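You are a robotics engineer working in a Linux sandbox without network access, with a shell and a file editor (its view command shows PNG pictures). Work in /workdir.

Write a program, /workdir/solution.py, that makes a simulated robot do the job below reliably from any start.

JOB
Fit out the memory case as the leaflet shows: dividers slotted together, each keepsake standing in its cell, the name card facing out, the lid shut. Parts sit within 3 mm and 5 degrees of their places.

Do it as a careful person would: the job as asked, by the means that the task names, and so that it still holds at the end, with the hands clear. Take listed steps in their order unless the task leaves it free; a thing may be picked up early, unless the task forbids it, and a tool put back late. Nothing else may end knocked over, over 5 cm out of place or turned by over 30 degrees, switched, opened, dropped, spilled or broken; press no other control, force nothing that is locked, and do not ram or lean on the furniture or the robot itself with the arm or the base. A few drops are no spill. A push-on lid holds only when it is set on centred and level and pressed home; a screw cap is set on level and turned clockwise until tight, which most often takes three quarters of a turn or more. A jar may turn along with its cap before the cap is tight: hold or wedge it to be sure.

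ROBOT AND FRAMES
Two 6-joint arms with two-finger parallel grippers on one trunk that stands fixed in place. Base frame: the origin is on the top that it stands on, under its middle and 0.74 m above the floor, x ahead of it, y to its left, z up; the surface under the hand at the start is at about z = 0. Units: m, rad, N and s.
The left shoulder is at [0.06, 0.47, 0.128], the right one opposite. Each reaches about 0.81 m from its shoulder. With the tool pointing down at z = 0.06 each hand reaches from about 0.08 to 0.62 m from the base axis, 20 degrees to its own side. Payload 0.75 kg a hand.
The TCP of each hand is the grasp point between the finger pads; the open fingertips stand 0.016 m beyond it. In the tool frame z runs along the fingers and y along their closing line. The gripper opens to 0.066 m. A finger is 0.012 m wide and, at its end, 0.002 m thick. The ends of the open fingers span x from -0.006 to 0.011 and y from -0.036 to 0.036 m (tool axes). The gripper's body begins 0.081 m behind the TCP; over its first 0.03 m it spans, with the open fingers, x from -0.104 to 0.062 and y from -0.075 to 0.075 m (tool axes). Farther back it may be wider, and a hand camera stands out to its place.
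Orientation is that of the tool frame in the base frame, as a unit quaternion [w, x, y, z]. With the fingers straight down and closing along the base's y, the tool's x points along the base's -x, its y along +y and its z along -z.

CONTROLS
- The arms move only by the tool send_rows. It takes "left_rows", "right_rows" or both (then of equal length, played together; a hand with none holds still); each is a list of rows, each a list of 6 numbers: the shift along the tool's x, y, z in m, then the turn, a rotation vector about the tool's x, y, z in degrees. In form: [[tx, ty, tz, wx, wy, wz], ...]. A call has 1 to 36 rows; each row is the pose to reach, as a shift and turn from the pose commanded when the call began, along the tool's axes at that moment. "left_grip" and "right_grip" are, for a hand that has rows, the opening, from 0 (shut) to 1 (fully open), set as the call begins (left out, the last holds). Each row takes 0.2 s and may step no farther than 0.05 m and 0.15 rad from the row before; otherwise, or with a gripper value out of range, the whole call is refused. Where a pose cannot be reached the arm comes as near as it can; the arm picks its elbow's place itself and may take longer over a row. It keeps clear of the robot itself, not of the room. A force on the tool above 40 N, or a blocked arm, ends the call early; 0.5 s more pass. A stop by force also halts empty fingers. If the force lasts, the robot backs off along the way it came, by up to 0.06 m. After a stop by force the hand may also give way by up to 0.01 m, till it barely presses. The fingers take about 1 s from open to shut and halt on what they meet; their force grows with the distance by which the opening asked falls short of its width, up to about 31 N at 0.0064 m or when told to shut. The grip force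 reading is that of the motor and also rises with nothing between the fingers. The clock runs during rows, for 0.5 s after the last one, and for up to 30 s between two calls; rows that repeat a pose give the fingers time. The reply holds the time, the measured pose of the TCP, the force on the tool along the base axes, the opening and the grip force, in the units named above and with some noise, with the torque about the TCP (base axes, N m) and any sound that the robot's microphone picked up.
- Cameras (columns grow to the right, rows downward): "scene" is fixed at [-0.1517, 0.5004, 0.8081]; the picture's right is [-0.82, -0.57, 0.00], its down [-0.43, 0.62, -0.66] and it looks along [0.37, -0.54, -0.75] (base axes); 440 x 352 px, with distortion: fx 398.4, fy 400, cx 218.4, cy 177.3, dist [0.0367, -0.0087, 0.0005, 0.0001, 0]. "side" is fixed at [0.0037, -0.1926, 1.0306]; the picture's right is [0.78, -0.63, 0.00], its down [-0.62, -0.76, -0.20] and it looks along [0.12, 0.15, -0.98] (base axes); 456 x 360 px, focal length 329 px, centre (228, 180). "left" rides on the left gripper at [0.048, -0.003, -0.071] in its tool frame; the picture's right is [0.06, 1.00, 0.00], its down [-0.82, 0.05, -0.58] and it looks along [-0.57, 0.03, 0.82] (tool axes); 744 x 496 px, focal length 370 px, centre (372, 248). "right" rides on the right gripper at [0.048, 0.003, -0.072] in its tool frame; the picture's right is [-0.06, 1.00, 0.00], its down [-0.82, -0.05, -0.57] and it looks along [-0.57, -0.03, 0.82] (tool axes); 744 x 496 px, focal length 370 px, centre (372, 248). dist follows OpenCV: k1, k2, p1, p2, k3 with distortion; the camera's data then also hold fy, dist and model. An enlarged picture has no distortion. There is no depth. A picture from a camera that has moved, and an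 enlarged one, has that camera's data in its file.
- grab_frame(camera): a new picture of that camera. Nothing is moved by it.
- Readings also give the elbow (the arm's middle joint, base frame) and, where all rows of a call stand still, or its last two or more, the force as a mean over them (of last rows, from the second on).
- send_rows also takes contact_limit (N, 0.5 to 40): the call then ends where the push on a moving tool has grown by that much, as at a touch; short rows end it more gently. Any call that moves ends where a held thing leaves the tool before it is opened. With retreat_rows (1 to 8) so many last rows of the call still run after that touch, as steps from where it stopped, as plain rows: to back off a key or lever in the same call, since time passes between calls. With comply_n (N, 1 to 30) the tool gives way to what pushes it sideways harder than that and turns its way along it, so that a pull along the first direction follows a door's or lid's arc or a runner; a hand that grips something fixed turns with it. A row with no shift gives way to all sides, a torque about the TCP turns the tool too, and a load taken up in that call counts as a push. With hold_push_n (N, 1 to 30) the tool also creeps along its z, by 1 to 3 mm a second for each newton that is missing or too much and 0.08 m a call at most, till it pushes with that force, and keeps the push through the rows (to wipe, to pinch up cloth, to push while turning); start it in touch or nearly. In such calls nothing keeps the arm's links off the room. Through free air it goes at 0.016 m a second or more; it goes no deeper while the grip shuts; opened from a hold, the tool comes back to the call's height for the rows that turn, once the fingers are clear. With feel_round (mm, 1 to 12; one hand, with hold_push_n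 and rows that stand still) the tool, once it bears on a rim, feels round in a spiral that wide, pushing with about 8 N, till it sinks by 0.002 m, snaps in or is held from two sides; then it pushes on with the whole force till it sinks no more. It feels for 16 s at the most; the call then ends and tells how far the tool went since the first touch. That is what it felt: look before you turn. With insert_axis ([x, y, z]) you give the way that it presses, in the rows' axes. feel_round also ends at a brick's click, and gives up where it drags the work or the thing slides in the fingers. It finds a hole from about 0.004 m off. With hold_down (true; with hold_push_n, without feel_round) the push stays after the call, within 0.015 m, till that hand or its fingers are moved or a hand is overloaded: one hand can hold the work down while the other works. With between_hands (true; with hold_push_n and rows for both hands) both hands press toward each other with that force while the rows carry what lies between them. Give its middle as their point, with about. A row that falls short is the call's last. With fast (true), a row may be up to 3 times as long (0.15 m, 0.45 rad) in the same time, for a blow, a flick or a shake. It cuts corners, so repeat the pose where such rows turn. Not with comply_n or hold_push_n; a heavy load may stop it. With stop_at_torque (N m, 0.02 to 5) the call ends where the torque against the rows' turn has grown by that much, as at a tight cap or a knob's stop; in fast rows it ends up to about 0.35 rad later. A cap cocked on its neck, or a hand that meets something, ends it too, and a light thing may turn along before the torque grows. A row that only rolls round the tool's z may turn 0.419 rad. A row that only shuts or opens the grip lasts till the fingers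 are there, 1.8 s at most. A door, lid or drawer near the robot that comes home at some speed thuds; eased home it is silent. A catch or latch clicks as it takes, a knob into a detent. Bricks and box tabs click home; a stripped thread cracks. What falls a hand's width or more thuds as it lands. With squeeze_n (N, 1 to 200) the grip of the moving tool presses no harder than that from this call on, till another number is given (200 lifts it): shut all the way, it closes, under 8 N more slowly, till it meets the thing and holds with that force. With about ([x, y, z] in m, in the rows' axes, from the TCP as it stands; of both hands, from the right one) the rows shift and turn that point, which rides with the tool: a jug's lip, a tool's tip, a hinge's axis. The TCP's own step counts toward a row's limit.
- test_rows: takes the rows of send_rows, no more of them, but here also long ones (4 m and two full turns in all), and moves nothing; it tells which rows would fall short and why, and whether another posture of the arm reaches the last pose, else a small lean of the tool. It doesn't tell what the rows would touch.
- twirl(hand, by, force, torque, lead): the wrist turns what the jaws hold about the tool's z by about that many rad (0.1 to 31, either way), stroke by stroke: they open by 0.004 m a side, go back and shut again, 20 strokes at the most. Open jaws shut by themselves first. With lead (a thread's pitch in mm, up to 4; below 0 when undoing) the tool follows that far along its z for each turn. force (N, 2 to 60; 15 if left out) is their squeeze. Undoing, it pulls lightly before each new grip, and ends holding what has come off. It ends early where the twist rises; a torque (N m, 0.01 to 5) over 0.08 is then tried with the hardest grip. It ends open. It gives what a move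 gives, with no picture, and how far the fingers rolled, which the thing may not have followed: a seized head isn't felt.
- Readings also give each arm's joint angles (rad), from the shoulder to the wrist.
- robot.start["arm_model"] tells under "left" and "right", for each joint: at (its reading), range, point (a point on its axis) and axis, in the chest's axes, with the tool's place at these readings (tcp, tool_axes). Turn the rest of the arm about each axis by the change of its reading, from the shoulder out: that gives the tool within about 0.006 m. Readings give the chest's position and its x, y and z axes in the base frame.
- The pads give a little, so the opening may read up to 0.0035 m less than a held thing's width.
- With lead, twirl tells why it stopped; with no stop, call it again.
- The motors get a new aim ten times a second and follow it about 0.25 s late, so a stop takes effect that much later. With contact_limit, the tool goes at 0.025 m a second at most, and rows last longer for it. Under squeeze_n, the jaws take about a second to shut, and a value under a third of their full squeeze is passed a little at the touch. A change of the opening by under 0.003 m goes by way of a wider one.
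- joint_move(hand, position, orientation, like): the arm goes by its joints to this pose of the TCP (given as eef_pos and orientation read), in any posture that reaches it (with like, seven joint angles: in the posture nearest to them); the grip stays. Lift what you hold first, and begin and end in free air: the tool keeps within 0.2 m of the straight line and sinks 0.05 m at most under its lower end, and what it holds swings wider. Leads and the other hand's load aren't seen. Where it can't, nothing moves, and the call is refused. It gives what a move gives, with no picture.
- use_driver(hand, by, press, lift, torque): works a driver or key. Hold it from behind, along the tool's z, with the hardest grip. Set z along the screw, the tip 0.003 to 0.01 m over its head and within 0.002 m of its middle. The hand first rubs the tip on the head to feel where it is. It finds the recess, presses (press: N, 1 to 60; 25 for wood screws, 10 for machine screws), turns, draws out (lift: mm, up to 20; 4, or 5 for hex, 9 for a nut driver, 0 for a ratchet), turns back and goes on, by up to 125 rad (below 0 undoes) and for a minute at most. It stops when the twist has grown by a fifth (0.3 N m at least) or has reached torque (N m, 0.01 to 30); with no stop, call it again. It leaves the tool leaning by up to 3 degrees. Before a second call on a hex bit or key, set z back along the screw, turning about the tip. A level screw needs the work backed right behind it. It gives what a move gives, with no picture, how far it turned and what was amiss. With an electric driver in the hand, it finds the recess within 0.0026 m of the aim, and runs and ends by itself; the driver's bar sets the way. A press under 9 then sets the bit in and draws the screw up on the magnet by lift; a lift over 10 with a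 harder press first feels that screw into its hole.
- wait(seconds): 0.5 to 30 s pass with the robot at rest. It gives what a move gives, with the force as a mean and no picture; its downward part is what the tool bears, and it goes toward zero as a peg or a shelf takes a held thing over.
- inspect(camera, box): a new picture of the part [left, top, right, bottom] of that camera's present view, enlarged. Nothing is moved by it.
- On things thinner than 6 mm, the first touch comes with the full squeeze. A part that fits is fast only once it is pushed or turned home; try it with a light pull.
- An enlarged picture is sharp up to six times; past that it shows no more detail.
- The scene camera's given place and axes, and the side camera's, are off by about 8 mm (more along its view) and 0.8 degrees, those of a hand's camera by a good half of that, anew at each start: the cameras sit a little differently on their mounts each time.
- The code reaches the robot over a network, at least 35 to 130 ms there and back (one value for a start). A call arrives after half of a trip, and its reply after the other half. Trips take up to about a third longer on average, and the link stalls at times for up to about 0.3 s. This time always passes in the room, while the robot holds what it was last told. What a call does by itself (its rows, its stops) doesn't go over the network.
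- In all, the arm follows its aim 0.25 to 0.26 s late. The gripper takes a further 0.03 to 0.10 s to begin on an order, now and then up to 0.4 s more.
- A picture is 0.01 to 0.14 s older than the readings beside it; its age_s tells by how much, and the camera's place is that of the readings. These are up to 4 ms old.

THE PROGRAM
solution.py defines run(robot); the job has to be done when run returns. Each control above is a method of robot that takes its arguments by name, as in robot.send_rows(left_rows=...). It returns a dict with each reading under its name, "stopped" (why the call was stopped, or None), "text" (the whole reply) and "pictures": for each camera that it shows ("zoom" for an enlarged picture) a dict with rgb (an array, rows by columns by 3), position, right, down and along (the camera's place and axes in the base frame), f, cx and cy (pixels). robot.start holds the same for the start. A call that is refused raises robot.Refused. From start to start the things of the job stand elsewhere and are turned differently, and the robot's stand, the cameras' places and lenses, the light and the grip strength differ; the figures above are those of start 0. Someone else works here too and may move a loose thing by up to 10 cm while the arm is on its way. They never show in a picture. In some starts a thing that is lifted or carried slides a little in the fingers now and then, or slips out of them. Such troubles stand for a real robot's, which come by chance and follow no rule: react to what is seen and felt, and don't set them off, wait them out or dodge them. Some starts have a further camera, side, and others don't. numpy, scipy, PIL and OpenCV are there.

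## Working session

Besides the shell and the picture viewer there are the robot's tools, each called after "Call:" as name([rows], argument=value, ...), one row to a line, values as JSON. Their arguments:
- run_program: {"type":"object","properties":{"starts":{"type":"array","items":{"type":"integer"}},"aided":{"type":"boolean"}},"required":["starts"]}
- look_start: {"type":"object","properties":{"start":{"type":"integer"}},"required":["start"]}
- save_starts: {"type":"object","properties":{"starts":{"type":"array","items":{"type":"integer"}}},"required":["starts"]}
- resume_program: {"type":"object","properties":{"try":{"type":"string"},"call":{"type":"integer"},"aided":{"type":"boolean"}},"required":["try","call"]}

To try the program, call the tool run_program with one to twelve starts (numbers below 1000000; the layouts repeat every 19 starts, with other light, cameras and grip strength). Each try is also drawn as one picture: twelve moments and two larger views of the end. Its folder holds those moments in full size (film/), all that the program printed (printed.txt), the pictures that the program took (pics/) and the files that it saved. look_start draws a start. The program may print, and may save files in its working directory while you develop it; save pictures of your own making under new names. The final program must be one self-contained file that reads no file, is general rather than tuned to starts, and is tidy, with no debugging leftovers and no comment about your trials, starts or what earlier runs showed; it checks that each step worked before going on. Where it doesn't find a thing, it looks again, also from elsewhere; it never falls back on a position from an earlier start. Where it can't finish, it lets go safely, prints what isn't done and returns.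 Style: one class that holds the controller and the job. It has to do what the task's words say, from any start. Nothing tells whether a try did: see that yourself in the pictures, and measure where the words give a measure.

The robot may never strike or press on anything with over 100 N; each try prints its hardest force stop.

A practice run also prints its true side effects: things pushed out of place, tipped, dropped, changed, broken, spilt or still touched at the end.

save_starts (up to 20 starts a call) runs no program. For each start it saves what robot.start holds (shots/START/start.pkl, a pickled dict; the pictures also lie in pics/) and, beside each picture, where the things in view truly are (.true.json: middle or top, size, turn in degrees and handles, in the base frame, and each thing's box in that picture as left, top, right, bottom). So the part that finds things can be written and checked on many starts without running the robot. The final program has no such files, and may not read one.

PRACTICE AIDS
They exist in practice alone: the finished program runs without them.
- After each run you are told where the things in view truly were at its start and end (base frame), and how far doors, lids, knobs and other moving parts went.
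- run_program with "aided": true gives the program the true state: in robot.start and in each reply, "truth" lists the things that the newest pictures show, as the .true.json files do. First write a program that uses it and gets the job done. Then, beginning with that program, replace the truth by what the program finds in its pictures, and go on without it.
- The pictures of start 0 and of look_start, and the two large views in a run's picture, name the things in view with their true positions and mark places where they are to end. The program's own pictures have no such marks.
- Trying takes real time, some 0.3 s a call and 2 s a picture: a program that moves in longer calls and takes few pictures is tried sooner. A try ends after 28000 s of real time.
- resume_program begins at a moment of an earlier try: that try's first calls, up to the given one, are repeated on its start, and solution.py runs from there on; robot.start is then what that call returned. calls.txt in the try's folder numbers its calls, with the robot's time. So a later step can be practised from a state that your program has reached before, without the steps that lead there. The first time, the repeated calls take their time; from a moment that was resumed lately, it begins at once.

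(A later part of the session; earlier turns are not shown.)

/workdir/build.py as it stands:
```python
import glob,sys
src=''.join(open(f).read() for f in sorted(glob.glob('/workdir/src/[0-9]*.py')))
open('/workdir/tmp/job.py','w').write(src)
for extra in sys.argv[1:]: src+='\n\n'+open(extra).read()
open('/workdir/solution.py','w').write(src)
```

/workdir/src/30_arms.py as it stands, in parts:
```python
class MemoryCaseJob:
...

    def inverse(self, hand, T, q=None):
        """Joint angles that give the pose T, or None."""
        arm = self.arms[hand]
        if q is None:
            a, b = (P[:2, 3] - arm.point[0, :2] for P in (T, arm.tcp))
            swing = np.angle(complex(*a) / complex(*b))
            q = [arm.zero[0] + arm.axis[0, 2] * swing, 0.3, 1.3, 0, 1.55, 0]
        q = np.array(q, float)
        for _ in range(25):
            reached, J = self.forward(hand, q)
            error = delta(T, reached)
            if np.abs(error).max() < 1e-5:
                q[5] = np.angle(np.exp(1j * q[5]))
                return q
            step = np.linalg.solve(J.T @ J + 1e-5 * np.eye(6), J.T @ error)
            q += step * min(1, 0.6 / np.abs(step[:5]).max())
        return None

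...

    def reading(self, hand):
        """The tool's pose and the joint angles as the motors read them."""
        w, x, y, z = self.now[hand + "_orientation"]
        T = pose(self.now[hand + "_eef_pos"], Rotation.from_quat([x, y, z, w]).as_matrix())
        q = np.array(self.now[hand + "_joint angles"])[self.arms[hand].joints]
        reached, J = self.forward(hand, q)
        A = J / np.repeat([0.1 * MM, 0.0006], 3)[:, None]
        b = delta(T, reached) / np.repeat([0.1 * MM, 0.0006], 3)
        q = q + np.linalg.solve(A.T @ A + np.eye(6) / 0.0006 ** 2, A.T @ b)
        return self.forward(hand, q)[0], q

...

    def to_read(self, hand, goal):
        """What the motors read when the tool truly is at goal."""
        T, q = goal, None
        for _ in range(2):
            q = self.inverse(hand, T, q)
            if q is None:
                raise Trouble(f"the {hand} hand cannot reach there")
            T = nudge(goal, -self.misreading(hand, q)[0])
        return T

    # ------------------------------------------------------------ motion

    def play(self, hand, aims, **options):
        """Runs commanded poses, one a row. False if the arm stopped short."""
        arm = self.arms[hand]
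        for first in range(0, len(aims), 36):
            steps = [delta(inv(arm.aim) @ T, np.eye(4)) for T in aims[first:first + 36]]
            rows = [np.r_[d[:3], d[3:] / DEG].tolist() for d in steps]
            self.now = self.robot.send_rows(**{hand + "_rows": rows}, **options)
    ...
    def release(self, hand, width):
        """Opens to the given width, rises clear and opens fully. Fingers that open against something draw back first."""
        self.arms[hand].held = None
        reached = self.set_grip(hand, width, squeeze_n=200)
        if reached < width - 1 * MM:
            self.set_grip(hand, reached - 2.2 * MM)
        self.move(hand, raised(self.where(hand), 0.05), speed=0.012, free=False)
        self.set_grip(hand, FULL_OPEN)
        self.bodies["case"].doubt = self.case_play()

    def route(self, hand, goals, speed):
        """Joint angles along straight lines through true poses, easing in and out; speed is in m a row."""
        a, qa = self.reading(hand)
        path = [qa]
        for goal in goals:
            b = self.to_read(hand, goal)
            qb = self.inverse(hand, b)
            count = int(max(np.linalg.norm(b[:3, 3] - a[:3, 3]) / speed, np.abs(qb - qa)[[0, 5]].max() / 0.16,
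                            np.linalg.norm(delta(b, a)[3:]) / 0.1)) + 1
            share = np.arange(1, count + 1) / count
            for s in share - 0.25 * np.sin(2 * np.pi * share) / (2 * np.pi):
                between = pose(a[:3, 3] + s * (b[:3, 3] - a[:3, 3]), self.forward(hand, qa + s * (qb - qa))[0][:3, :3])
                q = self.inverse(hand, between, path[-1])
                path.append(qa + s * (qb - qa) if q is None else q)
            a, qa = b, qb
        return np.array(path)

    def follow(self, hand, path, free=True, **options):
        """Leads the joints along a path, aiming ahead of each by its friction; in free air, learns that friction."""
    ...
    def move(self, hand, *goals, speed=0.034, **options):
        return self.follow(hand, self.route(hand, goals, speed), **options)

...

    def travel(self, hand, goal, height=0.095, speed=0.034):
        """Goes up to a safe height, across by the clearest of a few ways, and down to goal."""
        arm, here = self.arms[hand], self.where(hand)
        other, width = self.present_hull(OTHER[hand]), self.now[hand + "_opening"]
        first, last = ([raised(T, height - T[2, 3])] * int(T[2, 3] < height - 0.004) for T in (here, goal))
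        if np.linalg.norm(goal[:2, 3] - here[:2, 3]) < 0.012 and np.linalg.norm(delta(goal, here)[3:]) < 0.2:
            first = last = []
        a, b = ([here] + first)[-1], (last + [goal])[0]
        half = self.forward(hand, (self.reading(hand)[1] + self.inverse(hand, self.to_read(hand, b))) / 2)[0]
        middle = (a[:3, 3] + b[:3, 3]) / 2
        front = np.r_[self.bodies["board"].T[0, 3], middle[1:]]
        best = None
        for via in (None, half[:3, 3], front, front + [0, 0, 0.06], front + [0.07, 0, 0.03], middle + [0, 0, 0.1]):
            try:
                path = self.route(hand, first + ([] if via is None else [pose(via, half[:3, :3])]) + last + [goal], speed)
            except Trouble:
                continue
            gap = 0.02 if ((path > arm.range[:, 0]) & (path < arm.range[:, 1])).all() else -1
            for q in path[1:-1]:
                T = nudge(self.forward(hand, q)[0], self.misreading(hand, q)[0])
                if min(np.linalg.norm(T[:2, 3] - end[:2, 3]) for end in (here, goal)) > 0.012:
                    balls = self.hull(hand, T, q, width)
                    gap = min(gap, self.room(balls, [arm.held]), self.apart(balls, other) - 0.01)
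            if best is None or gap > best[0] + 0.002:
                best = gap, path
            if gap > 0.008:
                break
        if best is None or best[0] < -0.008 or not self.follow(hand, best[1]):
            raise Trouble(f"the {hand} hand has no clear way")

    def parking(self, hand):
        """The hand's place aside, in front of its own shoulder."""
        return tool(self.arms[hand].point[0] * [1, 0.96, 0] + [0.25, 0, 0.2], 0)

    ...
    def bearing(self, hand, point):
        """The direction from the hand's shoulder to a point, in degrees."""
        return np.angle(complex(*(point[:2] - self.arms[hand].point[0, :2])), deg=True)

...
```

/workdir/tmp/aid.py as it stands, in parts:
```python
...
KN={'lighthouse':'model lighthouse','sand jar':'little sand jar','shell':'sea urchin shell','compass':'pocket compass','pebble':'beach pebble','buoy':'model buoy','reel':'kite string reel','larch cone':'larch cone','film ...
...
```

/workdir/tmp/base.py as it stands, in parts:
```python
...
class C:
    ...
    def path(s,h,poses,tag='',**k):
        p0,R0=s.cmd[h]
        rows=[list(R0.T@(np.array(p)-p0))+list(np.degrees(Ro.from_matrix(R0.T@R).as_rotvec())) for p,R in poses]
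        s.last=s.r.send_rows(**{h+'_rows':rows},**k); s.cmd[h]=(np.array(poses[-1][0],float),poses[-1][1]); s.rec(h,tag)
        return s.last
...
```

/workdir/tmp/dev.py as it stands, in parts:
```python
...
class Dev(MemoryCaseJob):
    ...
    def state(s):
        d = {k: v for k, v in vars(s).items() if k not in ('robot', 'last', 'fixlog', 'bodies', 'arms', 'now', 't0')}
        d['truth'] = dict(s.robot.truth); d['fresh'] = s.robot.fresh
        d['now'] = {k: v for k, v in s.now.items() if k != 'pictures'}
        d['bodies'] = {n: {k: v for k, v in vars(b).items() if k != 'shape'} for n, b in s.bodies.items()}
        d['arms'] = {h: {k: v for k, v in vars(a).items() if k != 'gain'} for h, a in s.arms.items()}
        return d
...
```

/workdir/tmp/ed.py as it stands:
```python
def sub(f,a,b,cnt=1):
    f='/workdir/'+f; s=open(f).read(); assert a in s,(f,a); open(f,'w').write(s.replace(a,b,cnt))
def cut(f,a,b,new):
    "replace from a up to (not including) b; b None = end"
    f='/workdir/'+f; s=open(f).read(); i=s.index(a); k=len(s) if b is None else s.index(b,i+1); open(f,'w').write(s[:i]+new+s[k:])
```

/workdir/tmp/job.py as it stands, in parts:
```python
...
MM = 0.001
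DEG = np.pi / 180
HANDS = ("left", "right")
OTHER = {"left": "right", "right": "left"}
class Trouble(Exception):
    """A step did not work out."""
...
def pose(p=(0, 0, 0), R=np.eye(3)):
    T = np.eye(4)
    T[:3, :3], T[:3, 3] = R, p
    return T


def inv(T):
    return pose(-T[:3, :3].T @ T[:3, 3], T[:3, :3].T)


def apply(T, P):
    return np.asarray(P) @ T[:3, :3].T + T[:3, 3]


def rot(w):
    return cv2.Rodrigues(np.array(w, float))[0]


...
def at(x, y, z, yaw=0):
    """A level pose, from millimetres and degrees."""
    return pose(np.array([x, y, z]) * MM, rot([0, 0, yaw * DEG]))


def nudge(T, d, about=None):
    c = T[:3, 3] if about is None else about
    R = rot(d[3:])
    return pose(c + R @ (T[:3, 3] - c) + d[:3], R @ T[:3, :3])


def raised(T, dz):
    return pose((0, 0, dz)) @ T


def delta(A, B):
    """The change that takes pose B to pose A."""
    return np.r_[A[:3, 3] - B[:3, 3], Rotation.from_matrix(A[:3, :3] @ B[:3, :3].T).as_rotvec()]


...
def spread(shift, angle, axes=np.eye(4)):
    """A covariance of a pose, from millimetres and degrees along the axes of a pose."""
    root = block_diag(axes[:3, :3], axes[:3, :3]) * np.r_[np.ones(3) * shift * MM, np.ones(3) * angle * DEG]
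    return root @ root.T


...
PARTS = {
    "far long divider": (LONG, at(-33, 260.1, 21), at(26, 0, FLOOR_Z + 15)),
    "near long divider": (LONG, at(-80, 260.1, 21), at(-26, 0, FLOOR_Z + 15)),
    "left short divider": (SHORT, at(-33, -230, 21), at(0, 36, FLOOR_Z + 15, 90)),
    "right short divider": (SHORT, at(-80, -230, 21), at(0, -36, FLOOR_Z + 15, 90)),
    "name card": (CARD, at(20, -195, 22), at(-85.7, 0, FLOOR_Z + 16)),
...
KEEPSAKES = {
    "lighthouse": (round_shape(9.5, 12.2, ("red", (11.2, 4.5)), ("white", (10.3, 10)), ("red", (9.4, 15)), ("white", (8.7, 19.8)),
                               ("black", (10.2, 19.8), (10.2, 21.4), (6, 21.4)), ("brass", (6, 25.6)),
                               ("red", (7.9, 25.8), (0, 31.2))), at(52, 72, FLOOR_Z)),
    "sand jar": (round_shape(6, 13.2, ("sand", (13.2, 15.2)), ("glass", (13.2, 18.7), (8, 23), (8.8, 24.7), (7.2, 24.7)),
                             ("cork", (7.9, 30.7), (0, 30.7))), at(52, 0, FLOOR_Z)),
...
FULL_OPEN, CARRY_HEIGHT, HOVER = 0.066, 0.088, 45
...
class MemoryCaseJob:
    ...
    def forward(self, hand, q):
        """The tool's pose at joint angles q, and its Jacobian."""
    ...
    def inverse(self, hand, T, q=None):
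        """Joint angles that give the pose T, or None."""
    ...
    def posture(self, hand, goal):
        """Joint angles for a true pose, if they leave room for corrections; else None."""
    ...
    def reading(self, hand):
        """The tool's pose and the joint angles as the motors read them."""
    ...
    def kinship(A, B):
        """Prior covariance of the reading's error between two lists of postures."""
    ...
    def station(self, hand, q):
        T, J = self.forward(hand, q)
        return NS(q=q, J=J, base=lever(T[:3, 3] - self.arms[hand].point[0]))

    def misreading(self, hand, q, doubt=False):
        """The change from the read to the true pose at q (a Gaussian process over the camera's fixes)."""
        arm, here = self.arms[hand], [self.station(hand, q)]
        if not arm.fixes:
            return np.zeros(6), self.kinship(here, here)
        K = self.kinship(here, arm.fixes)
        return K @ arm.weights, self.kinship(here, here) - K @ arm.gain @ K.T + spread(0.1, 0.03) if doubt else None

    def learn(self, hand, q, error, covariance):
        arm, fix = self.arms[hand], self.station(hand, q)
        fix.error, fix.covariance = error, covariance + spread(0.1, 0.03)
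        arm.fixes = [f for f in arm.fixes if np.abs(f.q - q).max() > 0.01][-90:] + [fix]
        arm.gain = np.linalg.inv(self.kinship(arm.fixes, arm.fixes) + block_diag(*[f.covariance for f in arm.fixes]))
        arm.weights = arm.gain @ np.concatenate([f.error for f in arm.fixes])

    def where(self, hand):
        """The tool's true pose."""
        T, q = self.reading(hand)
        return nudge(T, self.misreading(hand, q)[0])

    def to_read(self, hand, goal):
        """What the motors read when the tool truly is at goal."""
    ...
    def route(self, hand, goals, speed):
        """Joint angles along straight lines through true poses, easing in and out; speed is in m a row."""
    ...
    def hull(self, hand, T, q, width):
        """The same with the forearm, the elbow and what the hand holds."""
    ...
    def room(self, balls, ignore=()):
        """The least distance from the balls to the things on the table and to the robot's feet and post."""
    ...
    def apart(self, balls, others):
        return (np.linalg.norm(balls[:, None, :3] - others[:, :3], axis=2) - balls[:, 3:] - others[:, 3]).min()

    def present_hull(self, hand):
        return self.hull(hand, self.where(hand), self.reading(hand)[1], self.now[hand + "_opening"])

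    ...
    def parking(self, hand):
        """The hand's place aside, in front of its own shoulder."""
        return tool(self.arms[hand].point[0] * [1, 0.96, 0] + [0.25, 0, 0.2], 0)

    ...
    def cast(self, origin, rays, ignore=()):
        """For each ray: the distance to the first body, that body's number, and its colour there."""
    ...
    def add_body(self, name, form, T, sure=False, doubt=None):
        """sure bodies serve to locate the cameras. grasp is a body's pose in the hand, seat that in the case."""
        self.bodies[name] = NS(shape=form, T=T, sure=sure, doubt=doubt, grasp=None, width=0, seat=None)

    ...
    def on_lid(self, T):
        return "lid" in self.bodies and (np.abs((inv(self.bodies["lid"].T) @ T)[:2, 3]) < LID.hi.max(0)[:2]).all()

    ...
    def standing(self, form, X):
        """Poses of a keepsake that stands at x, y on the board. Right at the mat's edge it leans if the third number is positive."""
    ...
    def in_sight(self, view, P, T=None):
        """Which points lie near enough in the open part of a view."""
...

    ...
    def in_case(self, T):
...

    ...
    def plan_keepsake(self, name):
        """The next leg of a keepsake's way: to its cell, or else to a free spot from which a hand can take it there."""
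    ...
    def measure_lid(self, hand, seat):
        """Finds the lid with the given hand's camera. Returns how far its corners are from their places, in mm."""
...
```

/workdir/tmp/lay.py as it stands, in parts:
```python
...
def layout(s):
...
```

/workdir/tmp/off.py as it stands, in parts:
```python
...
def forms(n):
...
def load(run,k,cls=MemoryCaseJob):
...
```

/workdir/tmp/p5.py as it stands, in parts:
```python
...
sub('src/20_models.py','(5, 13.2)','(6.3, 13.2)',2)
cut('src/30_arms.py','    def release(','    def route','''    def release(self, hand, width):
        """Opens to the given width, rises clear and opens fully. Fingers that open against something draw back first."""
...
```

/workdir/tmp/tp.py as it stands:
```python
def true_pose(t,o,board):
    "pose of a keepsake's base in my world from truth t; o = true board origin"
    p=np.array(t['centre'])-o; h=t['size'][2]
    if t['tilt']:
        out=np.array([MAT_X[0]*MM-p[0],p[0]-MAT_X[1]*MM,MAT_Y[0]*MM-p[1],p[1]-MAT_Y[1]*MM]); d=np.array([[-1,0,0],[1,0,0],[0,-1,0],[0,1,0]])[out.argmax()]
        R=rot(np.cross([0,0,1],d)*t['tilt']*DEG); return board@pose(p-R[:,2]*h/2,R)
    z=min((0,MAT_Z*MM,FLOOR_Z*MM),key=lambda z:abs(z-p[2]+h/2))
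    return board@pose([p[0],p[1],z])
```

```bash
cd /workdir && export OMP_NUM_THREADS=1 OPENBLAS_NUM_THREADS=1 && cat > tmp/t19.py <<'E'
import sys; sys.path.insert(0,'/workdir/tmp')
from off import *
def diag(j,hand,goal,height=.095):
    arm,here=j.arms[hand],j.where(hand); other,width=j.present_hull(OTHER[hand]),j.now[hand+'_opening']
    print('here',here[:3,3],'q',j.reading(hand)[1],'range',arm.range.T, 'goal',goal[:3,3], 'other',j.where(OTHER[hand])[:3,3])
    first,last=([raised(T,height-T[2,3])]*int(T[2,3]<height-.004) for T in (here,goal))
    a,b=([here]+first)[-1],(last+[goal])[0]
    half=j.forward(hand,(j.reading(hand)[1]+j.inverse(hand,j.to_read(hand,b)))/2)[0]
    middle=(a[:3,3]+b[:3,3])/2; front=np.r_[j.bodies['board'].T[0,3],middle[1:]]
    for via in (None,half[:3,3],front,front+[0,0,.06],front+[.07,0,.03],middle+[0,0,.1]):
        try: path=j.route(hand,first+([] if via is None else [pose(via,half[:3,:3])])+last+[goal],.034)
        except Trouble as e: print(via,e); continue
        rng=np.minimum(path-arm.range[:,0],arm.range[:,1]-path).min(0); G=[]
        for q in path[1:-1]:
            T=nudge(j.forward(hand,q)[0],j.misreading(hand,q)[0]); balls=j.hull(hand,T,q,width)
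            G.append((j.room(balls,[arm.held]),j.apart(balls,other)-.01))
        print(via,rng,(np.array(G).min(0)*1000).round(),np.array(G).argmin(0),len(path))
for run,k,h in (('016_start2',61,'left'),('016_start11',60,'left'),('016_start3',93,'right'),('016_start18',56,'left')):
    j,v=load(run,k); print(run); 
    try: diag(j,h,j.parking(h))
    except Trouble as e: print(e)
E
python3 tmp/t19.py
```

```text
016_start2
here [ 0.458 -0.027  0.077] q [ 0.899  0.984  0.506 -0.059  1.4    0.072] range [[-3.054 -1.815  0.185 -3.054 -1.833 -3.054]
 [ 3.054  1.222  2.76   3.054  2.199  3.054]] goal [0.31  0.451 0.2  ] other [ 0.304 -0.454  0.199]
None the left hand cannot reach there
[0.489 0.26  0.192] the left hand cannot reach there
[0.31  0.212 0.148] the left hand cannot reach there
[0.31  0.212 0.208] the left hand cannot reach there
[0.38  0.212 0.178] the left hand cannot reach there
[0.384 0.212 0.248] the left hand cannot reach there
016_start11
here [ 0.459 -0.022  0.079] q [ 0.901  1.009  0.447 -0.058  1.45   0.099] range [[-3.054 -1.815  0.185 -3.054 -1.833 -3.054]
 [ 3.054  1.222  2.76   3.054  2.199  3.054]] goal [0.31  0.451 0.2  ] other [ 0.306 -0.449  0.203]
None the left hand cannot reach there
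[0.494 0.257 0.192] the left hand cannot reach there
[0.315 0.215 0.148] the left hand cannot reach there
[0.315 0.215 0.208] the left hand cannot reach there
[0.385 0.215 0.178] the left hand cannot reach there
[0.385 0.215 0.248] the left hand cannot reach there
016_start3
here [ 0.439 -0.024  0.077] q [ 0.854  0.999  0.442  0.017  1.71  -1.991] range [[-3.054 -1.815  0.185 -3.054 -1.833 -3.054]
 [ 3.054  1.222  2.76   3.054  2.199  3.054]] goal [ 0.31  -0.451  0.2  ] other [0.31  0.45  0.206]
None the right hand cannot reach there
[ 0.464 -0.271  0.198] the right hand cannot reach there
[ 0.315 -0.238  0.148] the right hand cannot reach there
[ 0.315 -0.238  0.208] the right hand cannot reach there
[ 0.385 -0.238  0.178] the right hand cannot reach there
[ 0.374 -0.238  0.248] the right hand cannot reach there
016_start18
here [0.311 0.449 0.201] q [ 0.011 -0.339  2.011  0.081  1.454  0.   ] range [[-3.054 -1.815  0.185 -3.054 -1.833 -3.054]
 [ 3.054  1.222  2.76   3.054  2.199  3.054]] goal [0.31  0.451 0.2  ] other [ 0.04  -0.097  0.069]Traceback (most recent call last):
  File "/workdir/tmp/t19.py", line 20, in <module>
    try: diag(j,h,j.parking(h))
         ~~~~^^^^^^^^^^^^^^^^^^
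  File "/workdir/tmp/t19.py", line 17, in diag
    print(via,rng,(np.array(G).min(0)*1000).round(),np.array(G).argmin(0),len(path))
                   ~~~~~~~~~~~~~~~^^^
    return umr_minimum(a, axis, None, out, keepdims, initial, where)
ValueError: zero-size array to reduction operation minimum which has no identity
```

```bash
cd /workdir && export OMP_NUM_THREADS=1 OPENBLAS_NUM_THREADS=1 && cat > tmp/t20.py <<'E'
import sys; sys.path.insert(0,'/workdir/tmp')
from off import *
j,v=load('016_start18',56)
for h in HANDS:
    a=j.arms[h]; print(h,a.zero,a.point,a.axis,a.tcp,sep='\n')
print(j.bodies['lighthouse'].T)
hand,hold,*rest=j.plan_keepsake('lighthouse')
G=j.bodies['lighthouse'].T@hold@at(0,0,-HOVER); print(hand,G)
for T in (j.bodies['lighthouse'].T@hold,G,raised(G,CARRY_HEIGHT-G[2,3])):
    print(j.inverse(hand,T),j.posture(hand,T))
E
python3 tmp/t20.py
```

```text
left
[0.901 0.265 1.235 0.001 1.665 0.896]
[[0.06  0.47  0.08 ]
 [0.06  0.47  0.128]
 [0.144 0.363 0.402]
 [0.268 0.207 0.416]
 [0.33  0.129 0.424]
 [0.328 0.131 0.319]]
[[ 0.     0.    -1.   ]
 [ 0.784  0.621  0.   ]
 [ 0.784  0.621  0.   ]
 [-0.619  0.782 -0.071]
 [ 0.784  0.621 -0.001]
 [ 0.015 -0.017  1.   ]]
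[[-1.     0.005 -0.015  0.327]
 [ 0.005  1.     0.017  0.132]
 [ 0.015  0.017 -1.     0.224]
 [ 0.     0.     0.     1.   ]]
right
[0.867 0.05  1.412 0.001 1.7   0.863]
[[ 0.06  -0.47   0.08 ]
 [ 0.06  -0.47   0.128]
 [ 0.108 -0.413  0.425]
 [ 0.237 -0.262  0.447]
 [ 0.301 -0.186  0.457]
 [ 0.3   -0.187  0.353]]
[[ 0.     0.     1.   ]
 [-0.762  0.647  0.   ]
 [-0.762  0.647  0.   ]
 [ 0.643  0.758  0.108]
 [-0.762  0.647  0.001]
 [-0.014 -0.015 -1.   ]]
[[-1.    -0.004 -0.013  0.298]
 [-0.004  1.    -0.015 -0.189]
 [ 0.013 -0.015 -1.     0.258]
 [ 0.     0.     0.     1.   ]]
[[ 1.     0.     0.     0.045]
 [ 0.     1.     0.    -0.09 ]
 [ 0.     0.     1.     0.   ]
 [ 0.     0.     0.     1.   ]]
left [[-0.702  0.707 -0.086  0.052]
 [ 0.702  0.707  0.086 -0.097]
 [ 0.122  0.    -0.993  0.069]
 [ 0.     0.     0.     1.   ]]
[1.561 0.976 0.678 0.086 1.576 0.771] [1.534 0.947 0.753 0.124 1.531 0.741]
[1.554 1.016 0.45  0.087 1.763 0.781] [1.529 0.963 0.571 0.123 1.696 0.747]
[1.554 1.093 0.233 0.09  1.903 0.794] [1.53  0.98  0.473 0.122 1.777 0.751]
```

```bash
cd /workdir && export OMP_NUM_THREADS=1 OPENBLAS_NUM_THREADS=1 && cp -r src tmp/src_bak2 && cat > tmp/p1.py <<'E'
import sys; sys.path.insert(0,'/workdir/tmp')
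from ed import *
f='src/30_arms.py'
cut(f,'    def inverse(self, hand, T, q=None):','    def reading(self, hand):','''    def inverse(self, hand, T, q):
        """Joint angles near q that give the pose T, or None."""
        q = np.array(q, float)
        for _ in range(20):
            reached, J = self.forward(hand, q)
            error = delta(T, reached)
            if np.abs(error).max() < 1e-5:
                q[5] = np.angle(np.exp(1j * q[5]))
                return q
            step = np.linalg.solve(J.T @ J + 1e-5 * np.eye(6), J.T @ error)
            q += step * min(1, 0.6 / np.abs(step[:5]).max())
        return None

    def joints_for(self, hand, goal):
        """The joint angles that the motors read when the tool truly is at goal, or None."""
        arm = self.arms[hand]
        wrist, shoulder = apply(goal @ inv(arm.tcp), arm.point[4]), arm.point[1]
        if np.linalg.norm(wrist - shoulder) > 0.63:
            return None
        swing = np.angle(complex(*(wrist - shoulder)[:2]) / complex(*(arm.point[4] - shoulder)[:2]))
        q = np.array([arm.zero[0] + arm.axis[0, 2] * swing, 0.3, 1.3, 0, 1.55, 0])
        reached, J = self.forward(hand, q)
        q[5] = delta(goal, reached)[3:] @ J[3:, 5]
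        q = self.inverse(hand, pose(0.06 * (shoulder - wrist)) @ goal, q)
        for _ in range(2):
            q = None if q is None else self.inverse(hand, nudge(goal, -self.misreading(hand, q)[0]), q)
        return q

    def posture(self, hand, goal):
        """The same, if they leave room for corrections."""
        q = self.joints_for(hand, goal)
        low, high = self.arms[hand].range.T + [[0.1, 0.04, 0.25, 1.5, 2.03, 0.1], [-0.1, -0.04, -0.07, -1.5, -0.06, -0.1]]
        return q if q is not None and ((low < q) & (q < high)).all() else None

    def within_reach(self, hand, T):
        """The pose T, drawn in towards the shoulder or out from it as far as the arm needs."""
        out = rot([0, 0, self.bearing(hand, T[:3, 3]) * DEG])[:, 0] * MM
        options = (pose(out * shift) @ T for shift in (0, -3, -6, -11, -20, 20, -40, 40, -70, 70))
        return next((P for P in options if self.posture(hand, P) is not None), T)

''')
cut(f,'    def to_read(self, hand, goal):','    # ------------------------------------------------------------ motion','')
sub(f,'''            b = self.to_read(hand, goal)
            qb = self.inverse(hand, b)
''','''            qb = self.joints_for(hand, goal)
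            if qb is None:
                raise Trouble(f"the {hand} hand cannot reach there")
            b = self.forward(hand, qb)[0]
''')
sub(f,'self.move(hand, raised(self.where(hand), 0.05), speed=0.012, free=False)','self.move(hand, self.within_reach(hand, raised(self.where(hand), 0.05)), speed=0.012, free=False)')
cut(f,'    def travel(self, hand, goal','    def parking(self','''    def travel(self, hand, goal, height=0.095, speed=0.034):
        """Goes up to a safe height, across by the clearest of a few ways, and down to goal."""
        arm, here = self.arms[hand], self.where(hand)
        other, width = self.present_hull(OTHER[hand]), self.now[hand + "_opening"]
        first, last = ([self.within_reach(hand, raised(T, height - T[2, 3]))] * int(T[2, 3] < height - 0.004) for T in (here, goal))
        if np.linalg.norm(goal[:2, 3] - here[:2, 3]) < 0.012 and np.linalg.norm(delta(goal, here)[3:]) < 0.2:
            first = last = []
        half = self.forward(hand, self.route(hand, first + (last + [goal])[:1], 1)[[0, -1]].mean(0))[0]
        middle = (([here] + first)[-1] + (last + [goal])[0])[:3, 3] / 2
        front = np.r_[self.bodies["board"].T[0, 3], middle[1:]]
        best = None
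        for via in (None, half[:3, 3], front, front + [0, 0, 0.06], front + [0.07, 0, 0.03], middle + [0, 0, 0.1], front + [-0.06, 0, 0.1]):
            try:
                path = self.route(hand, first + ([] if via is None else [self.within_reach(hand, pose(via, half[:3, :3]))]) + last + [goal], speed)
            except Trouble:
                continue
            gap = 0.02 if ((path[1:] > arm.range[:, 0]) & (path[1:] < arm.range[:, 1])).all() else -1
            for q in path[1:-1]:
                T = nudge(self.forward(hand, q)[0], self.misreading(hand, q)[0])
                if min(np.linalg.norm(T[:2, 3] - end[:2, 3]) for end in (here, goal)) > 0.012:
                    balls = self.hull(hand, T, q, width)
                    gap = min(gap, self.room(balls, [arm.held]), self.apart(balls, other) - 0.01)
            if best is None or gap > best[0] + 0.002:
                best = gap, path
            if gap > 0.008:
                break
        if best is None or best[0] < -0.008 or not self.follow(hand, best[1]):
            raise Trouble(f"the {hand} hand has no clear way")

''')
E
python3 tmp/p1.py && grep -n "to_read\|self.inverse(" src/*.py; python3 build.py; cat > tmp/t20.py <<'E'
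import sys; sys.path.insert(0,'/workdir/tmp')
from off import *
j,v=load('016_start18',56)
rng=np.random.default_rng(0); bad=0; t0=time.time(); n=0
for h in HANDS:
  arm=j.arms[h]; low, high = arm.range.T + [[0.1, 0.04, 0.25, 1.5, 2.03, 0.1], [-0.1, -0.04, -0.07, -1.5, -0.06, -0.1]]
  for i in range(6000):
    q=rng.uniform(low,high); q[0]=rng.uniform(-.5,2); T=j.forward(h,q)[0]; T=nudge(T,j.misreading(h,q)[0])
    if T[2,2]>-.55 or not .0<T[2,3]<.3 or np.linalg.norm(T[:2,3]-arm.point[0,:2])<.15: continue
    r=j.joints_for(h,T); n+=1
    if r is None or np.abs(r-q).max()>.01: bad+=1; print(h,q,r)
print(bad,n,time.time()-t0,low,high)
E
python3 tmp/t20.py | tail -20
```

```text
src/30_arms.py:60:        q = self.inverse(hand, pose(0.06 * (shoulder - wrist)) @ goal, q)
src/30_arms.py:62:            q = None if q is None else self.inverse(hand, nudge(goal, -self.misreading(hand, q)[0]), q)
src/30_arms.py:183:                q = self.inverse(hand, between, path[-1])
src/40_vision.py:87:        view.q = self.inverse(hand, view.read, self.reading(hand)[1])
left [ 1.66  -1.718  2.64   1.     1.913 -2.157] [-1.479 -1.048  2.639 -0.825  1.613  0.472]
left [ 0.806 -1.663  2.484 -0.985  1.953 -1.828] [ 3.945 -0.957  2.483  0.966  1.643  1.989]
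left [ 0.681 -1.289  2.371  0.146  1.12   1.322] [ 3.817 -1.223  2.37  -0.407  2.907 -2.226]
right [1.091 0.247 2.241 1.536 0.203 0.33 ] [ 1.091  0.244  2.24  -1.578 -0.139 -2.84 ]
right [ 0.833  0.921  1.127  1.027  0.241 -2.915] [ 0.832  0.922  1.13  -2.084 -0.174  0.194]
right [ 1.284 -1.657  2.269  0.997  2.095 -0.328] [-1.856 -0.786  2.269 -0.826  1.78   2.005]
right [-0.108  0.393  1.633  0.851  0.229 -1.205] [-0.108  0.393  1.632  0.862  0.229 -1.217]
right [-0.32  -1.239  2.369  0.276  1.1    0.68 ] None
right [ 0.594 -1.571  2.487 -0.931  1.888  1.793] [ 3.738 -1.079  2.487  0.933  1.812 -0.71 ]
right [ 1.409 -1.722  2.166  1.116  2.049  2.109] [-1.731 -0.622  2.166 -0.946  1.793 -2.   ]
right [ 0.579 -1.704  2.645  0.953  1.795  0.863] [ 3.724 -1.091  2.644 -0.925  1.794 -2.785]
right [ 0.989  0.413  1.789 -0.115  0.199 -0.141] [ 0.989  0.413  1.789 -0.126  0.199 -0.13 ]
right [-0.331 -1.689  2.182  0.823  1.987  0.032] [ 2.813 -0.67   2.181 -0.817  2.032  2.378]
right [-0.076 -1.326  2.469  1.056  1.999 -2.028] None
right [-0.417 -1.508  2.388  0.935  2.117 -2.532] [ 2.728 -1.05   2.389 -0.76   1.716 -0.07 ]
right [ 1.555 -1.755  2.085 -0.727  2.117 -1.594] [-1.586 -0.511  2.085  0.726  2.053  2.328]
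right [-0.36  -1.629  2.48  -0.781  1.853 -1.928] [ 2.783 -1.014  2.48   0.832  1.927  1.791]
right [-0.245  0.229  1.985 -1.406  0.208 -2.028] [-0.245  0.231  1.984  1.724 -0.143  1.125]
right [ 1.116 -1.36   2.63   0.807  1.976 -1.842] [ 4.259 -1.421  2.629 -0.716  1.707  0.853]
22 1589 13.891329288482666 [-2.954 -1.775  0.435 -1.554  0.197 -2.954] [2.954 1.182 2.69  1.554 2.139 2.954]
```

```bash
cd /workdir && export OMP_NUM_THREADS=1 OPENBLAS_NUM_THREADS=1 && cat > tmp/kin.py <<'E'
# kinematic dry run of the whole job: no vision, perfect arms. usage: kin.py jiggle_prob seeds...
import sys; sys.path.insert(0,'/workdir/tmp')
from off import *; from lay import layout,KN
import job as J, collections, traceback, builtins
exec(open('/workdir/tmp/tp.py').read()); J.mm=mm
class Robot:
    class Refused(Exception): pass
    n=0
    def __init__(s,start): s.start=start; s.state={k:v for k,v in start.items() if k!='pictures'}; s.state.update(stopped=None,text=''); s.cmd={}; s.rows=0
    def send_rows(s,**a):
        j=s.job; s.n+=1; s.state=dict(s.state,text='')
        for h in HANDS:
            if h+'_rows' not in a: continue
            arm=j.arms[h]; q=s.q[h]; base=s.cmd.get(h,arm.tcp); prev=np.eye(4)
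            for r in a[h+'_rows']:
                P=pose(r[:3],rot(np.array(r[3:])*DEG)); d=delta(P,prev); prev=P; s.rows+=1
                assert np.linalg.norm(d[:3])<=.05 and np.linalg.norm(d[3:])<=.15,d
                q2=j.inverse(h,base@P,q)
                if q2 is None or (q2<arm.range[:,0]-.05).any() or (q2>arm.range[:,1]+.08).any():
                    s.state['text']='out of reach'; s.notes.append(f'OUT {j.stage} {h}'); s.cmd[h]=j.forward(h,q)[0]; break
                q=q2; s.cmd[h]=base@P
            s.q[h]=q; T=j.forward(h,q-np.array([0,-7,2,0,0,0])*1e-3)[0]; x,y,z,w=Rotation.from_matrix(T[:3,:3]).as_quat()
            ja=np.zeros(7); ja[arm.joints]=q
            s.state.update({h+'_eef_pos':T[:3,3].tolist(),h+'_orientation':[w,x,y,z],h+'_joint angles':ja.tolist()})
            if h+'_grip' in a: s.state[h+'_opening']=max(a[h+'_grip']*.066,j.gripped(h) if a[h+'_grip']==0 else 0)
        return s.state
    def grab_frame(s,camera,**k):
        j=s.job; T=j.reading(camera)[0]@j.arms[camera].given_mount
        return {'pictures':{c:dict(s.start['pictures'][camera],position=T[:3,3],right=T[:3,0],down=T[:3,1],along=T[:3,2]) for c in (camera,'zoom')}}
    inspect=grab_frame
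class Dry(MemoryCaseJob):
    nv=0; stage='survey'
    def __init__(s,start,seed,jig):
        r=Robot(pickle.load(open(f'/workdir/shots/{start%38}/start.pkl','rb'))); super().__init__(r); r.job=s; r.q={h:s.arms[h].zero for h in HANDS}; r.notes=[]
        s.rng=np.random.default_rng(seed); o,d=layout(start%19); s.B=pose(o); s.jig=jig; s.travels=0
        t=d['glazed lid']; s.true={'lid':pose([*t['centre'][:2],.006],rot([0,0,(t['yaw']+90)*DEG]))}
        for n,k in KN.items(): s.true[k]=true_pose(d[n],o,s.B)
        for h in HANDS:
            s.arms[h].stick=s.arms[h].stick*0+.0005
            Q=[np.array([a,b,c,0,1.6,0]) for a,b,c in ((.9,.3,1.3),(.9,.9,.6),(.2,-.3,2),(1.4,.8,.8))]
            K=s.kinship(*[[s.station(h,q) for q in Q]]*2); e=s.rng.multivariate_normal(np.zeros(len(K)),K*.35,method='eigh').reshape(-1,6)
            for q,x in zip(Q,e): s.learn(h,q,x,spread(.2,.05))
    def gripped(s,h):
        n=s.stage; return .0224 if n=='lid' else .002 if n=='name card' else .004 if n in PARTS else KEEPSAKES[n][0].width
    def calibrate(s,*a): return True
    def robot_pixels(s,v): return np.zeros_like(v.hidden)
    def find_board(s,v): return s.B
    def white_balance(s,v): pass
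    def locate(s,view,loose=None,least=0): return collections.defaultdict(lambda:(1,100))
    def match(s,view,doubts,names): return None,collections.defaultdict(lambda:(1,100))
    def spot(s,view,names):
        for n in names:
            P=s.true[n][:3,3][None]+[0,0,.02]; eye=view.T[:3,3]
            if s.in_sight(view,P)[0] and s.cast(eye,P-eye,[n])[0][0]>.96: s.add_body(n,forms(n),s.true[n])
    def fit_standing(s,view,name,near,width):
        T=s.true[name]
        return T if np.linalg.norm(T[:3,3]-near)<.01 else None
    def release(s,hand,width):
        n=s.arms[hand].held; super().release(hand,width)
        if n in KEEPSAKES:
            s.true[n]=s.standing(forms(n),np.r_[apply(inv(s.B),s.bodies[n].T[:3,3])[:2],0][None])[0]; s.robot.notes+=[] if s.in_case(s.true[n]) else ['relay '+n[:4]]
    def travel(s,hand,goal,*a,**k):
        s.travels+=1; super().travel(hand,goal,*a,**k)
    def do_step(s,name):
        s.stage=name
        if name in KEEPSAKES and s.rng.random()<s.jig:
            for _ in range(50):
                a=s.rng.uniform(0,7); p=apply(inv(s.B),s.true[name][:3,3])[:2]+s.rng.uniform(.03,.1)*np.array([np.cos(a),np.sin(a)])
                T=s.standing(forms(name),np.r_[p,0][None])[0]
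                if not s.in_case(T) and not s.on_lid(T) and s.room(np.c_[apply(T,[[0,0,.015]]),.03],[name,'board'])>0: s.true[name]=T; s.robot.notes.append(f'moved {name[:4]} {(p*1000).round()}'); break
        super().do_step(name)
def go(start,seed,jig,verbose=False):
    j=Dry(start,seed,jig); t0=time.time()
    J.print=lambda *a,**k: (verbose and builtins.print(*a)) or (j.robot.notes.append(f'[{j.stage}] '+a[0]) if isinstance(a[0],str) and not a[0].startswith(' ') else None)
    try: j.run()
    except Exception: j.robot.notes.append(traceback.format_exc())
    print(start,seed,'calls',j.robot.n,'rows',j.robot.rows,'travels',j.travels,f'{time.time()-t0:.0f}s',' | '.join(j.robot.notes),flush=True); return j
if __name__=='__main__':
    for a in sys.argv[2:]: go(int(a)%38,int(a),float(sys.argv[1]))
E
(python3 tmp/kin.py 0 0 2 4 6 8 10 12 14 16 18 > tmp/k0.txt &  python3 tmp/kin.py 0 1 3 5 7 9 11 13 15 17 > tmp/k1.txt; wait); cat tmp/k0.txt tmp/k1.txt
```

```text
0 0 calls 6 rows 34 travels 6 0s [survey] Stopped: the board is not where it seemed to be. Not done: far long divider, near long divider, left short divider, right short divider, lighthouse, sand jar, shell, compass, pebble, buoy, reel, larch cone, film tub, name card, lid.
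2 2 calls 6 rows 34 travels 6 1s [survey] Stopped: the board is not where it seemed to be. Not done: far long divider, near long divider, left short divider, right short divider, lighthouse, sand jar, shell, compass, pebble, buoy, reel, larch cone, film tub, name card, lid.
4 4 calls 6 rows 34 travels 6 1s [survey] Stopped: the board is not where it seemed to be. Not done: far long divider, near long divider, left short divider, right short divider, lighthouse, sand jar, shell, compass, pebble, buoy, reel, larch cone, film tub, name card, lid.
6 6 calls 6 rows 33 travels 6 0s [survey] Stopped: the board is not where it seemed to be. Not done: far long divider, near long divider, left short divider, right short divider, lighthouse, sand jar, shell, compass, pebble, buoy, reel, larch cone, film tub, name card, lid.
8 8 calls 6 rows 33 travels 6 0s [survey] Stopped: the board is not where it seemed to be. Not done: far long divider, near long divider, left short divider, right short divider, lighthouse, sand jar, shell, compass, pebble, buoy, reel, larch cone, film tub, name card, lid.
10 10 calls 6 rows 33 travels 6 0s [survey] Stopped: the board is not where it seemed to be. Not done: far long divider, near long divider, left short divider, right short divider, lighthouse, sand jar, shell, compass, pebble, buoy, reel, larch cone, film tub, name card, lid.
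12 12 calls 6 rows 32 travels 6 0s [survey] Stopped: the board is not where it seemed to be. Not done: far long divider, near long divider, left short divider, right short divider, lighthouse, sand jar, shell, compass, pebble, buoy, reel, larch cone, film tub, name card, lid.
14 14 calls 6 rows 35 travels 6 0s [survey] Stopped: the board is not where it seemed to be. Not done: far long divider, near long divider, left short divider, right short divider, lighthouse, sand jar, shell, compass, pebble, buoy, reel, larch cone, film tub, name card, lid.
16 16 calls 6 rows 42 travels 6 0s [survey] Stopped: the board is not where it seemed to be. Not done: far long divider, near long divider, left short divider, right short divider, lighthouse, sand jar, shell, compass, pebble, buoy, reel, larch cone, film tub, name card, lid.
18 18 calls 6 rows 35 travels 6 0s [survey] Stopped: the board is not where it seemed to be. Not done: far long divider, near long divider, left short divider, right short divider, lighthouse, sand jar, shell, compass, pebble, buoy, reel, larch cone, film tub, name card, lid.
1 1 calls 6 rows 32 travels 6 0s [survey] Stopped: the board is not where it seemed to be. Not done: far long divider, near long divider, left short divider, right short divider, lighthouse, sand jar, shell, compass, pebble, buoy, reel, larch cone, film tub, name card, lid.
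3 3 calls 6 rows 34 travels 6 0s [survey] Stopped: the board is not where it seemed to be. Not done: far long divider, near long divider, left short divider, right short divider, lighthouse, sand jar, shell, compass, pebble, buoy, reel, larch cone, film tub, name card, lid.
5 5 calls 6 rows 34 travels 6 0s [survey] Stopped: the board is not where it seemed to be. Not done: far long divider, near long divider, left short divider, right short divider, lighthouse, sand jar, shell, compass, pebble, buoy, reel, larch cone, film tub, name card, lid.
7 7 calls 6 rows 32 travels 6 0s [survey] Stopped: the board is not where it seemed to be. Not done: far long divider, near long divider, left short divider, right short divider, lighthouse, sand jar, shell, compass, pebble, buoy, reel, larch cone, film tub, name card, lid.
9 9 calls 6 rows 35 travels 6 0s [survey] Stopped: the board is not where it seemed to be. Not done: far long divider, near long divider, left short divider, right short divider, lighthouse, sand jar, shell, compass, pebble, buoy, reel, larch cone, film tub, name card, lid.
11 11 calls 6 rows 33 travels 6 0s [survey] Stopped: the board is not where it seemed to be. Not done: far long divider, near long divider, left short divider, right short divider, lighthouse, sand jar, shell, compass, pebble, buoy, reel, larch cone, film tub, name card, lid.
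13 13 calls 6 rows 32 travels 6 0s [survey] Stopped: the board is not where it seemed to be. Not done: far long divider, near long divider, left short divider, right short divider, lighthouse, sand jar, shell, compass, pebble, buoy, reel, larch cone, film tub, name card, lid.
15 15 calls 6 rows 34 travels 6 0s [survey] Stopped: the board is not where it seemed to be. Not done: far long divider, near long divider, left short divider, right short divider, lighthouse, sand jar, shell, compass, pebble, buoy, reel, larch cone, film tub, name card, lid.
17 17 calls 6 rows 35 travels 6 0s [survey] Stopped: the board is not where it seemed to be. Not done: far long divider, near long divider, left short divider, right short divider, lighthouse, sand jar, shell, compass, pebble, buoy, reel, larch cone, film tub, name card, lid.
```

```bash
cd /workdir && export OMP_NUM_THREADS=1 OPENBLAS_NUM_THREADS=1 && python3 - <<'E'
import sys; sys.path.insert(0,'/workdir/tmp')
from ed import *
sub('tmp/kin.py',"least=0): return collections.defaultdict(lambda:(1,100))","least=0): return {n:(1,100) for n in s.bodies}\n    def measure_lid(s,h,seat):\n        o=super().measure_lid(h,seat); return o*0 if o[:,2].max()<0 else o")
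E
(timeout 560 python3 tmp/kin.py 0 0 2 4 6 8 10 12 14 16 18 > tmp/k0.txt &  timeout 560 python3 tmp/kin.py 0 1 3 5 7 9 11 13 15 17 > tmp/k1.txt; wait); cat tmp/k0.txt tmp/k1.txt | sed 's/Not done.*//' 
```

```text
0 0 calls 237 rows 1191 travels 57 35s relay shel
2 2 calls 240 rows 1254 travels 59 46s relay shel
4 4 calls 223 rows 1163 travels 54 27s 
6 6 calls 237 rows 1234 travels 56 24s relay ligh
8 8 calls 227 rows 1243 travels 58 26s 
10 10 calls 241 rows 1252 travels 61 28s relay shel
12 12 calls 221 rows 1115 travels 52 28s 
14 14 calls 224 rows 1176 travels 55 25s 
16 16 calls 217 rows 1095 travels 48 24s 
18 18 calls 236 rows 1295 travels 55 26s relay ligh
1 1 calls 222 rows 1116 travels 53 20s 
3 3 calls 237 rows 1251 travels 57 38s relay shel
5 5 calls 224 rows 1184 travels 55 24s 
7 7 calls 222 rows 1135 travels 53 26s 
9 9 calls 222 rows 1207 travels 53 24s 
11 11 calls 233 rows 1184 travels 53 31s relay shel
13 13 calls 222 rows 1156 travels 53 25s 
15 15 calls 234 rows 1199 travels 53 40s relay shel
17 17 calls 239 rows 1286 travels 59 34s relay shel
```

```bash
cd /workdir && head -40 runs/016_start3/printed.txt | cut -c1-260; python3 tmp/lay.py | cut -c1-330
```

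```text
   spot v3 left  [('lid', ([-0.2, 0.1, 0.4], 'tilt', 0)), ('shell', ([-0.6, -0.2, 0.0], 'tilt', 0)), ('reel', ([-0.4, 0.9, 0.0], 'tilt', 0)), ('film tub', ([-1.8, 1.3, 0.0], 'tilt', 0))]
   spot v4 right  [('lighthouse', ([0.3, -0.1, 0.0], 'tilt', 0)), ('sand jar', ([-0.5, 0.5, 0.0], 'tilt', 0)), ('pebble', ([-1.6, -0.5, 0.0], 'tilt', 0))]
   spot v7 right  []
   spot v8 right  [('compass', ([0.0, 0.6, -0.3], 'tilt', 17)), ('buoy', ([-0.0, 0.0, 0.0], 'tilt', 0)), ('larch cone', ([0.2, 0.6, 0.0], 'tilt', 0))]
far long divider call 10 t 27.5
   grasp 0.0032 32.9 [-0.42  0.    0.07 -0.02 -0.18 -0.11]
      own [ 0.67 41.  ] change [ 0.62 -1.23  0.06 -0.1  -0.19  0.17] y 0.63
       [[1.3, -0.9, 51.4], [-0.7, -0.9, 52.6]] [-6.1, 9.5, -1.2] [3.1, 2.1, 1.7] call 23 view 11
   rim
      own [ 0.69 43.  ] change [-0.11  0.46 -0.05 -0.55 -0.01  0.02] y 0.51
       [[-0.1, 0.5, 31.4], [-0.7, 0.5, 30.0]] [9.6, -17.0, -0.5] [2.0, 1.0, 0.2] call 30 view 13
   gate
      own [ 0.66 37.  ] change [ 0.28  0.12  0.28 -0.17 -0.07  0.06] y 0.79
       [[0.1, 0.8, 18.7], [0.1, 0.8, 19.0]] [-4.5, 8.8, -2.8] [1.5, 0.7, 0.9] call 35 view 15
   home
      own [ 0.19 11.  ] change [ 0.58  0.21 -0.99  0.02 -0.02 -0.41] y 1.38
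       [[1.0, 0.6, -0.8], [1.0, 0.6, -0.9]] [-1.6, 2.7, 5.2] [1.6, 0.3, -0.7] call 38 view 17
       [[0.2, -0.2, -0.1], [0.1, -0.2, -0.1]] [-1.3, 0.9, 0.5] [1.2, 0.6, 0.9] call 42 view 18
near long divider call 42 t 75.4
   grasp 0.0032 32.6 [ 0.66 -0.    0.24 -0.06  0.33 -0.02]
      own [ 0.76 57.  ] change [ 0.84 -0.17 -0.02  0.01 -0.14  0.16] y 0.84
       [[1.7, 0.8, 52.4], [0.8, 0.8, 53.0]] [0.3, -2.6, 0.4] [3.2, 3.4, 0.6] call 52 view 21
   rim
      own [ 0.71 48.  ] change [-0.18 -0.62  0.27  0.04 -0.03 -0.05] y 0.66
       [[0.5, -0.4, 29.2], [1.2, -0.4, 30.6]] [7.6, -15.7, 0.2] [2.4, 1.8, 0.2] call 58 view 23
   gate
      own [ 0.71 41.  ] change [ 0.14  1.09 -0.54 -0.02  0.01  0.23] y 0.8
       [[0.2, 0.8, 18.5], [0.2, 0.8, 18.6]] [-1.1, 3.5, 0.2] [2.5, 0.7, 0.8] call 65 view 25
   home
      own [ 0.5 27. ] change [ 0.18  0.12  0.48  0.15 -0.03  0.03] y 0.98
       [[0.9, -0.5, -0.6], [0.3, -0.5, -0.0]] [1.5, -1.7, 11.2] [2.4, 1.4, 0.7] call 68 view 27
       [[0.1, -0.0, 0.2], [0.1, -0.0, 0.2]] [-1.4, 1.4, -3.5] [1.9, 1.5, -0.6] call 72 view 28
left short divider call 72 t 115.5
   grasp 0.0032 32.9 [ 0.01  0.   -1.03  0.    0.1  -0.  ]
      own [ 0.89 47.  ] change [ 0.18 -0.08 -0.2  -0.19  0.02 -0.28] y -0.18
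       [[0.4, 0.8, 44.8], [1.0, 0.8, 45.0]] [-1.2, 4.3, -0.3] [-1.5, -1.3, 2.0] call 83 view 31
   rim
      own [ 0.89 47.  ] change [0.15 0.47 0.36 0.06 0.01 0.03] y -0.33
       [[0.8, 0.3, 31.8], [1.5, 0.3, 32.1]] [-0.2, 0.7, 1.0] [-7.1, -9.9, -0.9] call 90 view 33
   gate
 0 o=[ 0.265 -0.015]  lig(-128,-134/16) san(   0,-304) she( 137, 106) com( 119,-325) peb(-127,  60/17) buo(-102,-335) ree(  59,-264) lar( -27,-368) fil(-201, 158) lid(93,265,-90.0,t0)
 1 o=[ 0.265 -0.015]  lig(  22,-294) san(-220,-144) she(  74,-158) com( 174,-165) peb( 147, -41) buo( 183,-232) ree(  76,-230) lar( 156,-327) fil(-175,  78) lid(93,265,-90.0,t0)
 2 o=[ 0.315 -0.015]  lig(-124,-255/23) san( 282,-285) she( 119, 104) com( 115,-231) peb(-153,  20) buo(  31,-271) ree(   3,-328) lar( 184,  90) fil( 170, -69) lid(93,265,-90.0,t0)
 3 o=[ 0.315 -0.065]  lig(  26,-254) san( 141,-362) she( 147,  95) com(  45,-381/17) peb(-156, -54) buo( 147,-297) ree( 120, -88) lar( 226,-291) fil( 124,  35) lid(93,265,-90.0,t0)
 4 o=[ 0.265 -0.015]  lig(  55,-147) san( 141, -30) she(-153,  -2) com( 199,-274/12) peb( 164, -95) buo(  69,-214) ree(-164,-142) lar(  70,-372) fil(-153, 138) lid(93,265,-90.0,t0)
 5 o=[ 0.265 -0.015]  lig( -23,-351) san( 171, -59) she(  57,-163) com(-228,-147) peb( 131,-364) buo( 141,-423) ree(-128, -90/14) lar(-162,-156) fil(  19,-290) lid(93,265,-90.0,t0)
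 6 o=[ 0.265 -0.015]  lig( 193, -72/29) san(-160,-274) she(  58,-183) com( 192,-239/17) peb(-127,-195/17) buo( 134,-338) ree( -39,-350) lar( 240,-340) fil(  77, 191) lid(155,344,-14.0,t2)
 7 o=[ 0.265 -0.015]  lig( 121,-415) san(-153,-101) she( 184,-203) com( -34,-346) peb( 147, -41) buo( 129,-236) ree( 269,-268) lar( 184,-266) fil( 147,  27) lid(93,265,-90.0,t0)
 8 o=[ 0.265 -0.015]  lig(-123,-277/27) san( 238,-305) she( 123,  85) com(  10,-339) peb(-146,  68) buo( 126,-171) ree( 145,-231) lar( 141,-358) fil( 173, -23) lid(93,265,-90.0,t0)
 9 o=[ 0.265 -0.015]  lig(-156,-142) san( 161,-345) she( 171, 100) com( -13,-373) peb( 143,-263) buo(  92,-156) ree( 152, -15) lar(-163, -17) fil(-149, 111) lid(105,363,96.0,t0)
10 o=[ 0.265 -0.015]  lig( 167,-136) san(  78,-275) she( 147,  95) com( 179,-200) peb( 177, -64) buo(-127,-236/22) ree( 249,-302) lar(-200,-150) fil( 132,  45) lid(104,313,82.0,t0)
11 o=[ 0.315 -0.065]  lig(-127,-234/17) san(  -6,-386/19) she( 176,  86) com( -83,-428) peb( 147, -41) buo( 124,-262) ree(-151,-113) lar(-141, -54) fil( 128,-115) lid(93,265,-90.0,t0)
12 o=[ 0.265 -0.015]  lig( -20,-343) san( 133,-271) she(-145,  50) com(  80,-368) peb(  70,-209) buo(  41,-298) ree( 241,-283) lar(-125,-229/34) fil( 143,-177) lid(80,323,92.0,t0)
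13 o=[ 0.265 -0.015]  lig(-165,-140) san( 145, -37) she( 136,-100) com(-205,-239) peb( 146,-280) buo( 138,-201) ree( 258,-231) lar( 129,-385/36) fil(-156,   3) lid(93,265,-90.0,t0)
14 o=[ 0.265 -0.015]  lig(-125,-231/20) san(-113,-145) she( 147,  95) com(  15,-258) peb( 180, -51) buo( 136,-296) ree( -45,-336) lar( 116,-224) fil( 147,  27) lid(93,265,-90.0,t0)
15 o=[ 0.265 -0.015]  lig( 255,-242) san(-126,  37/19) she( 147,  95) com( 145,-284) peb( 147, -41) buo(  81,-373) ree(  39,-257) lar(-164,-168) fil(-162, 110) lid(71,306,-88.0,t0)
16 o=[ 0.265 -0.065]  lig(  50,-198) san(-172,-152) she( 155,  66) com( 104,-353) peb( 173,  -5) buo(  20,-370) ree(  96,-273) lar(-241,-242) fil( 251,-273) lid(93,265,-90.0,t0)
17 o=[ 0.265 -0.015]  lig( 173, -29) san(-275,-197) she( 116, 184) com( -14,-338) peb( 168,-257) buo( 113,-389/13) ree( 122, -72) lar( 149,  20) fil(-234, 135) lid(121,336,9.0,t2)
18 o=[ 0.215 -0.015]  lig(-126,  26/19) san( 266,-276) she( 144, -37) com(  95,-156) peb( 120,-250) buo( 169, -94) ree( 200,-365/13) lar(-172,-179) fil( 155,  91) lid(93,265,-90.0,t0)
```

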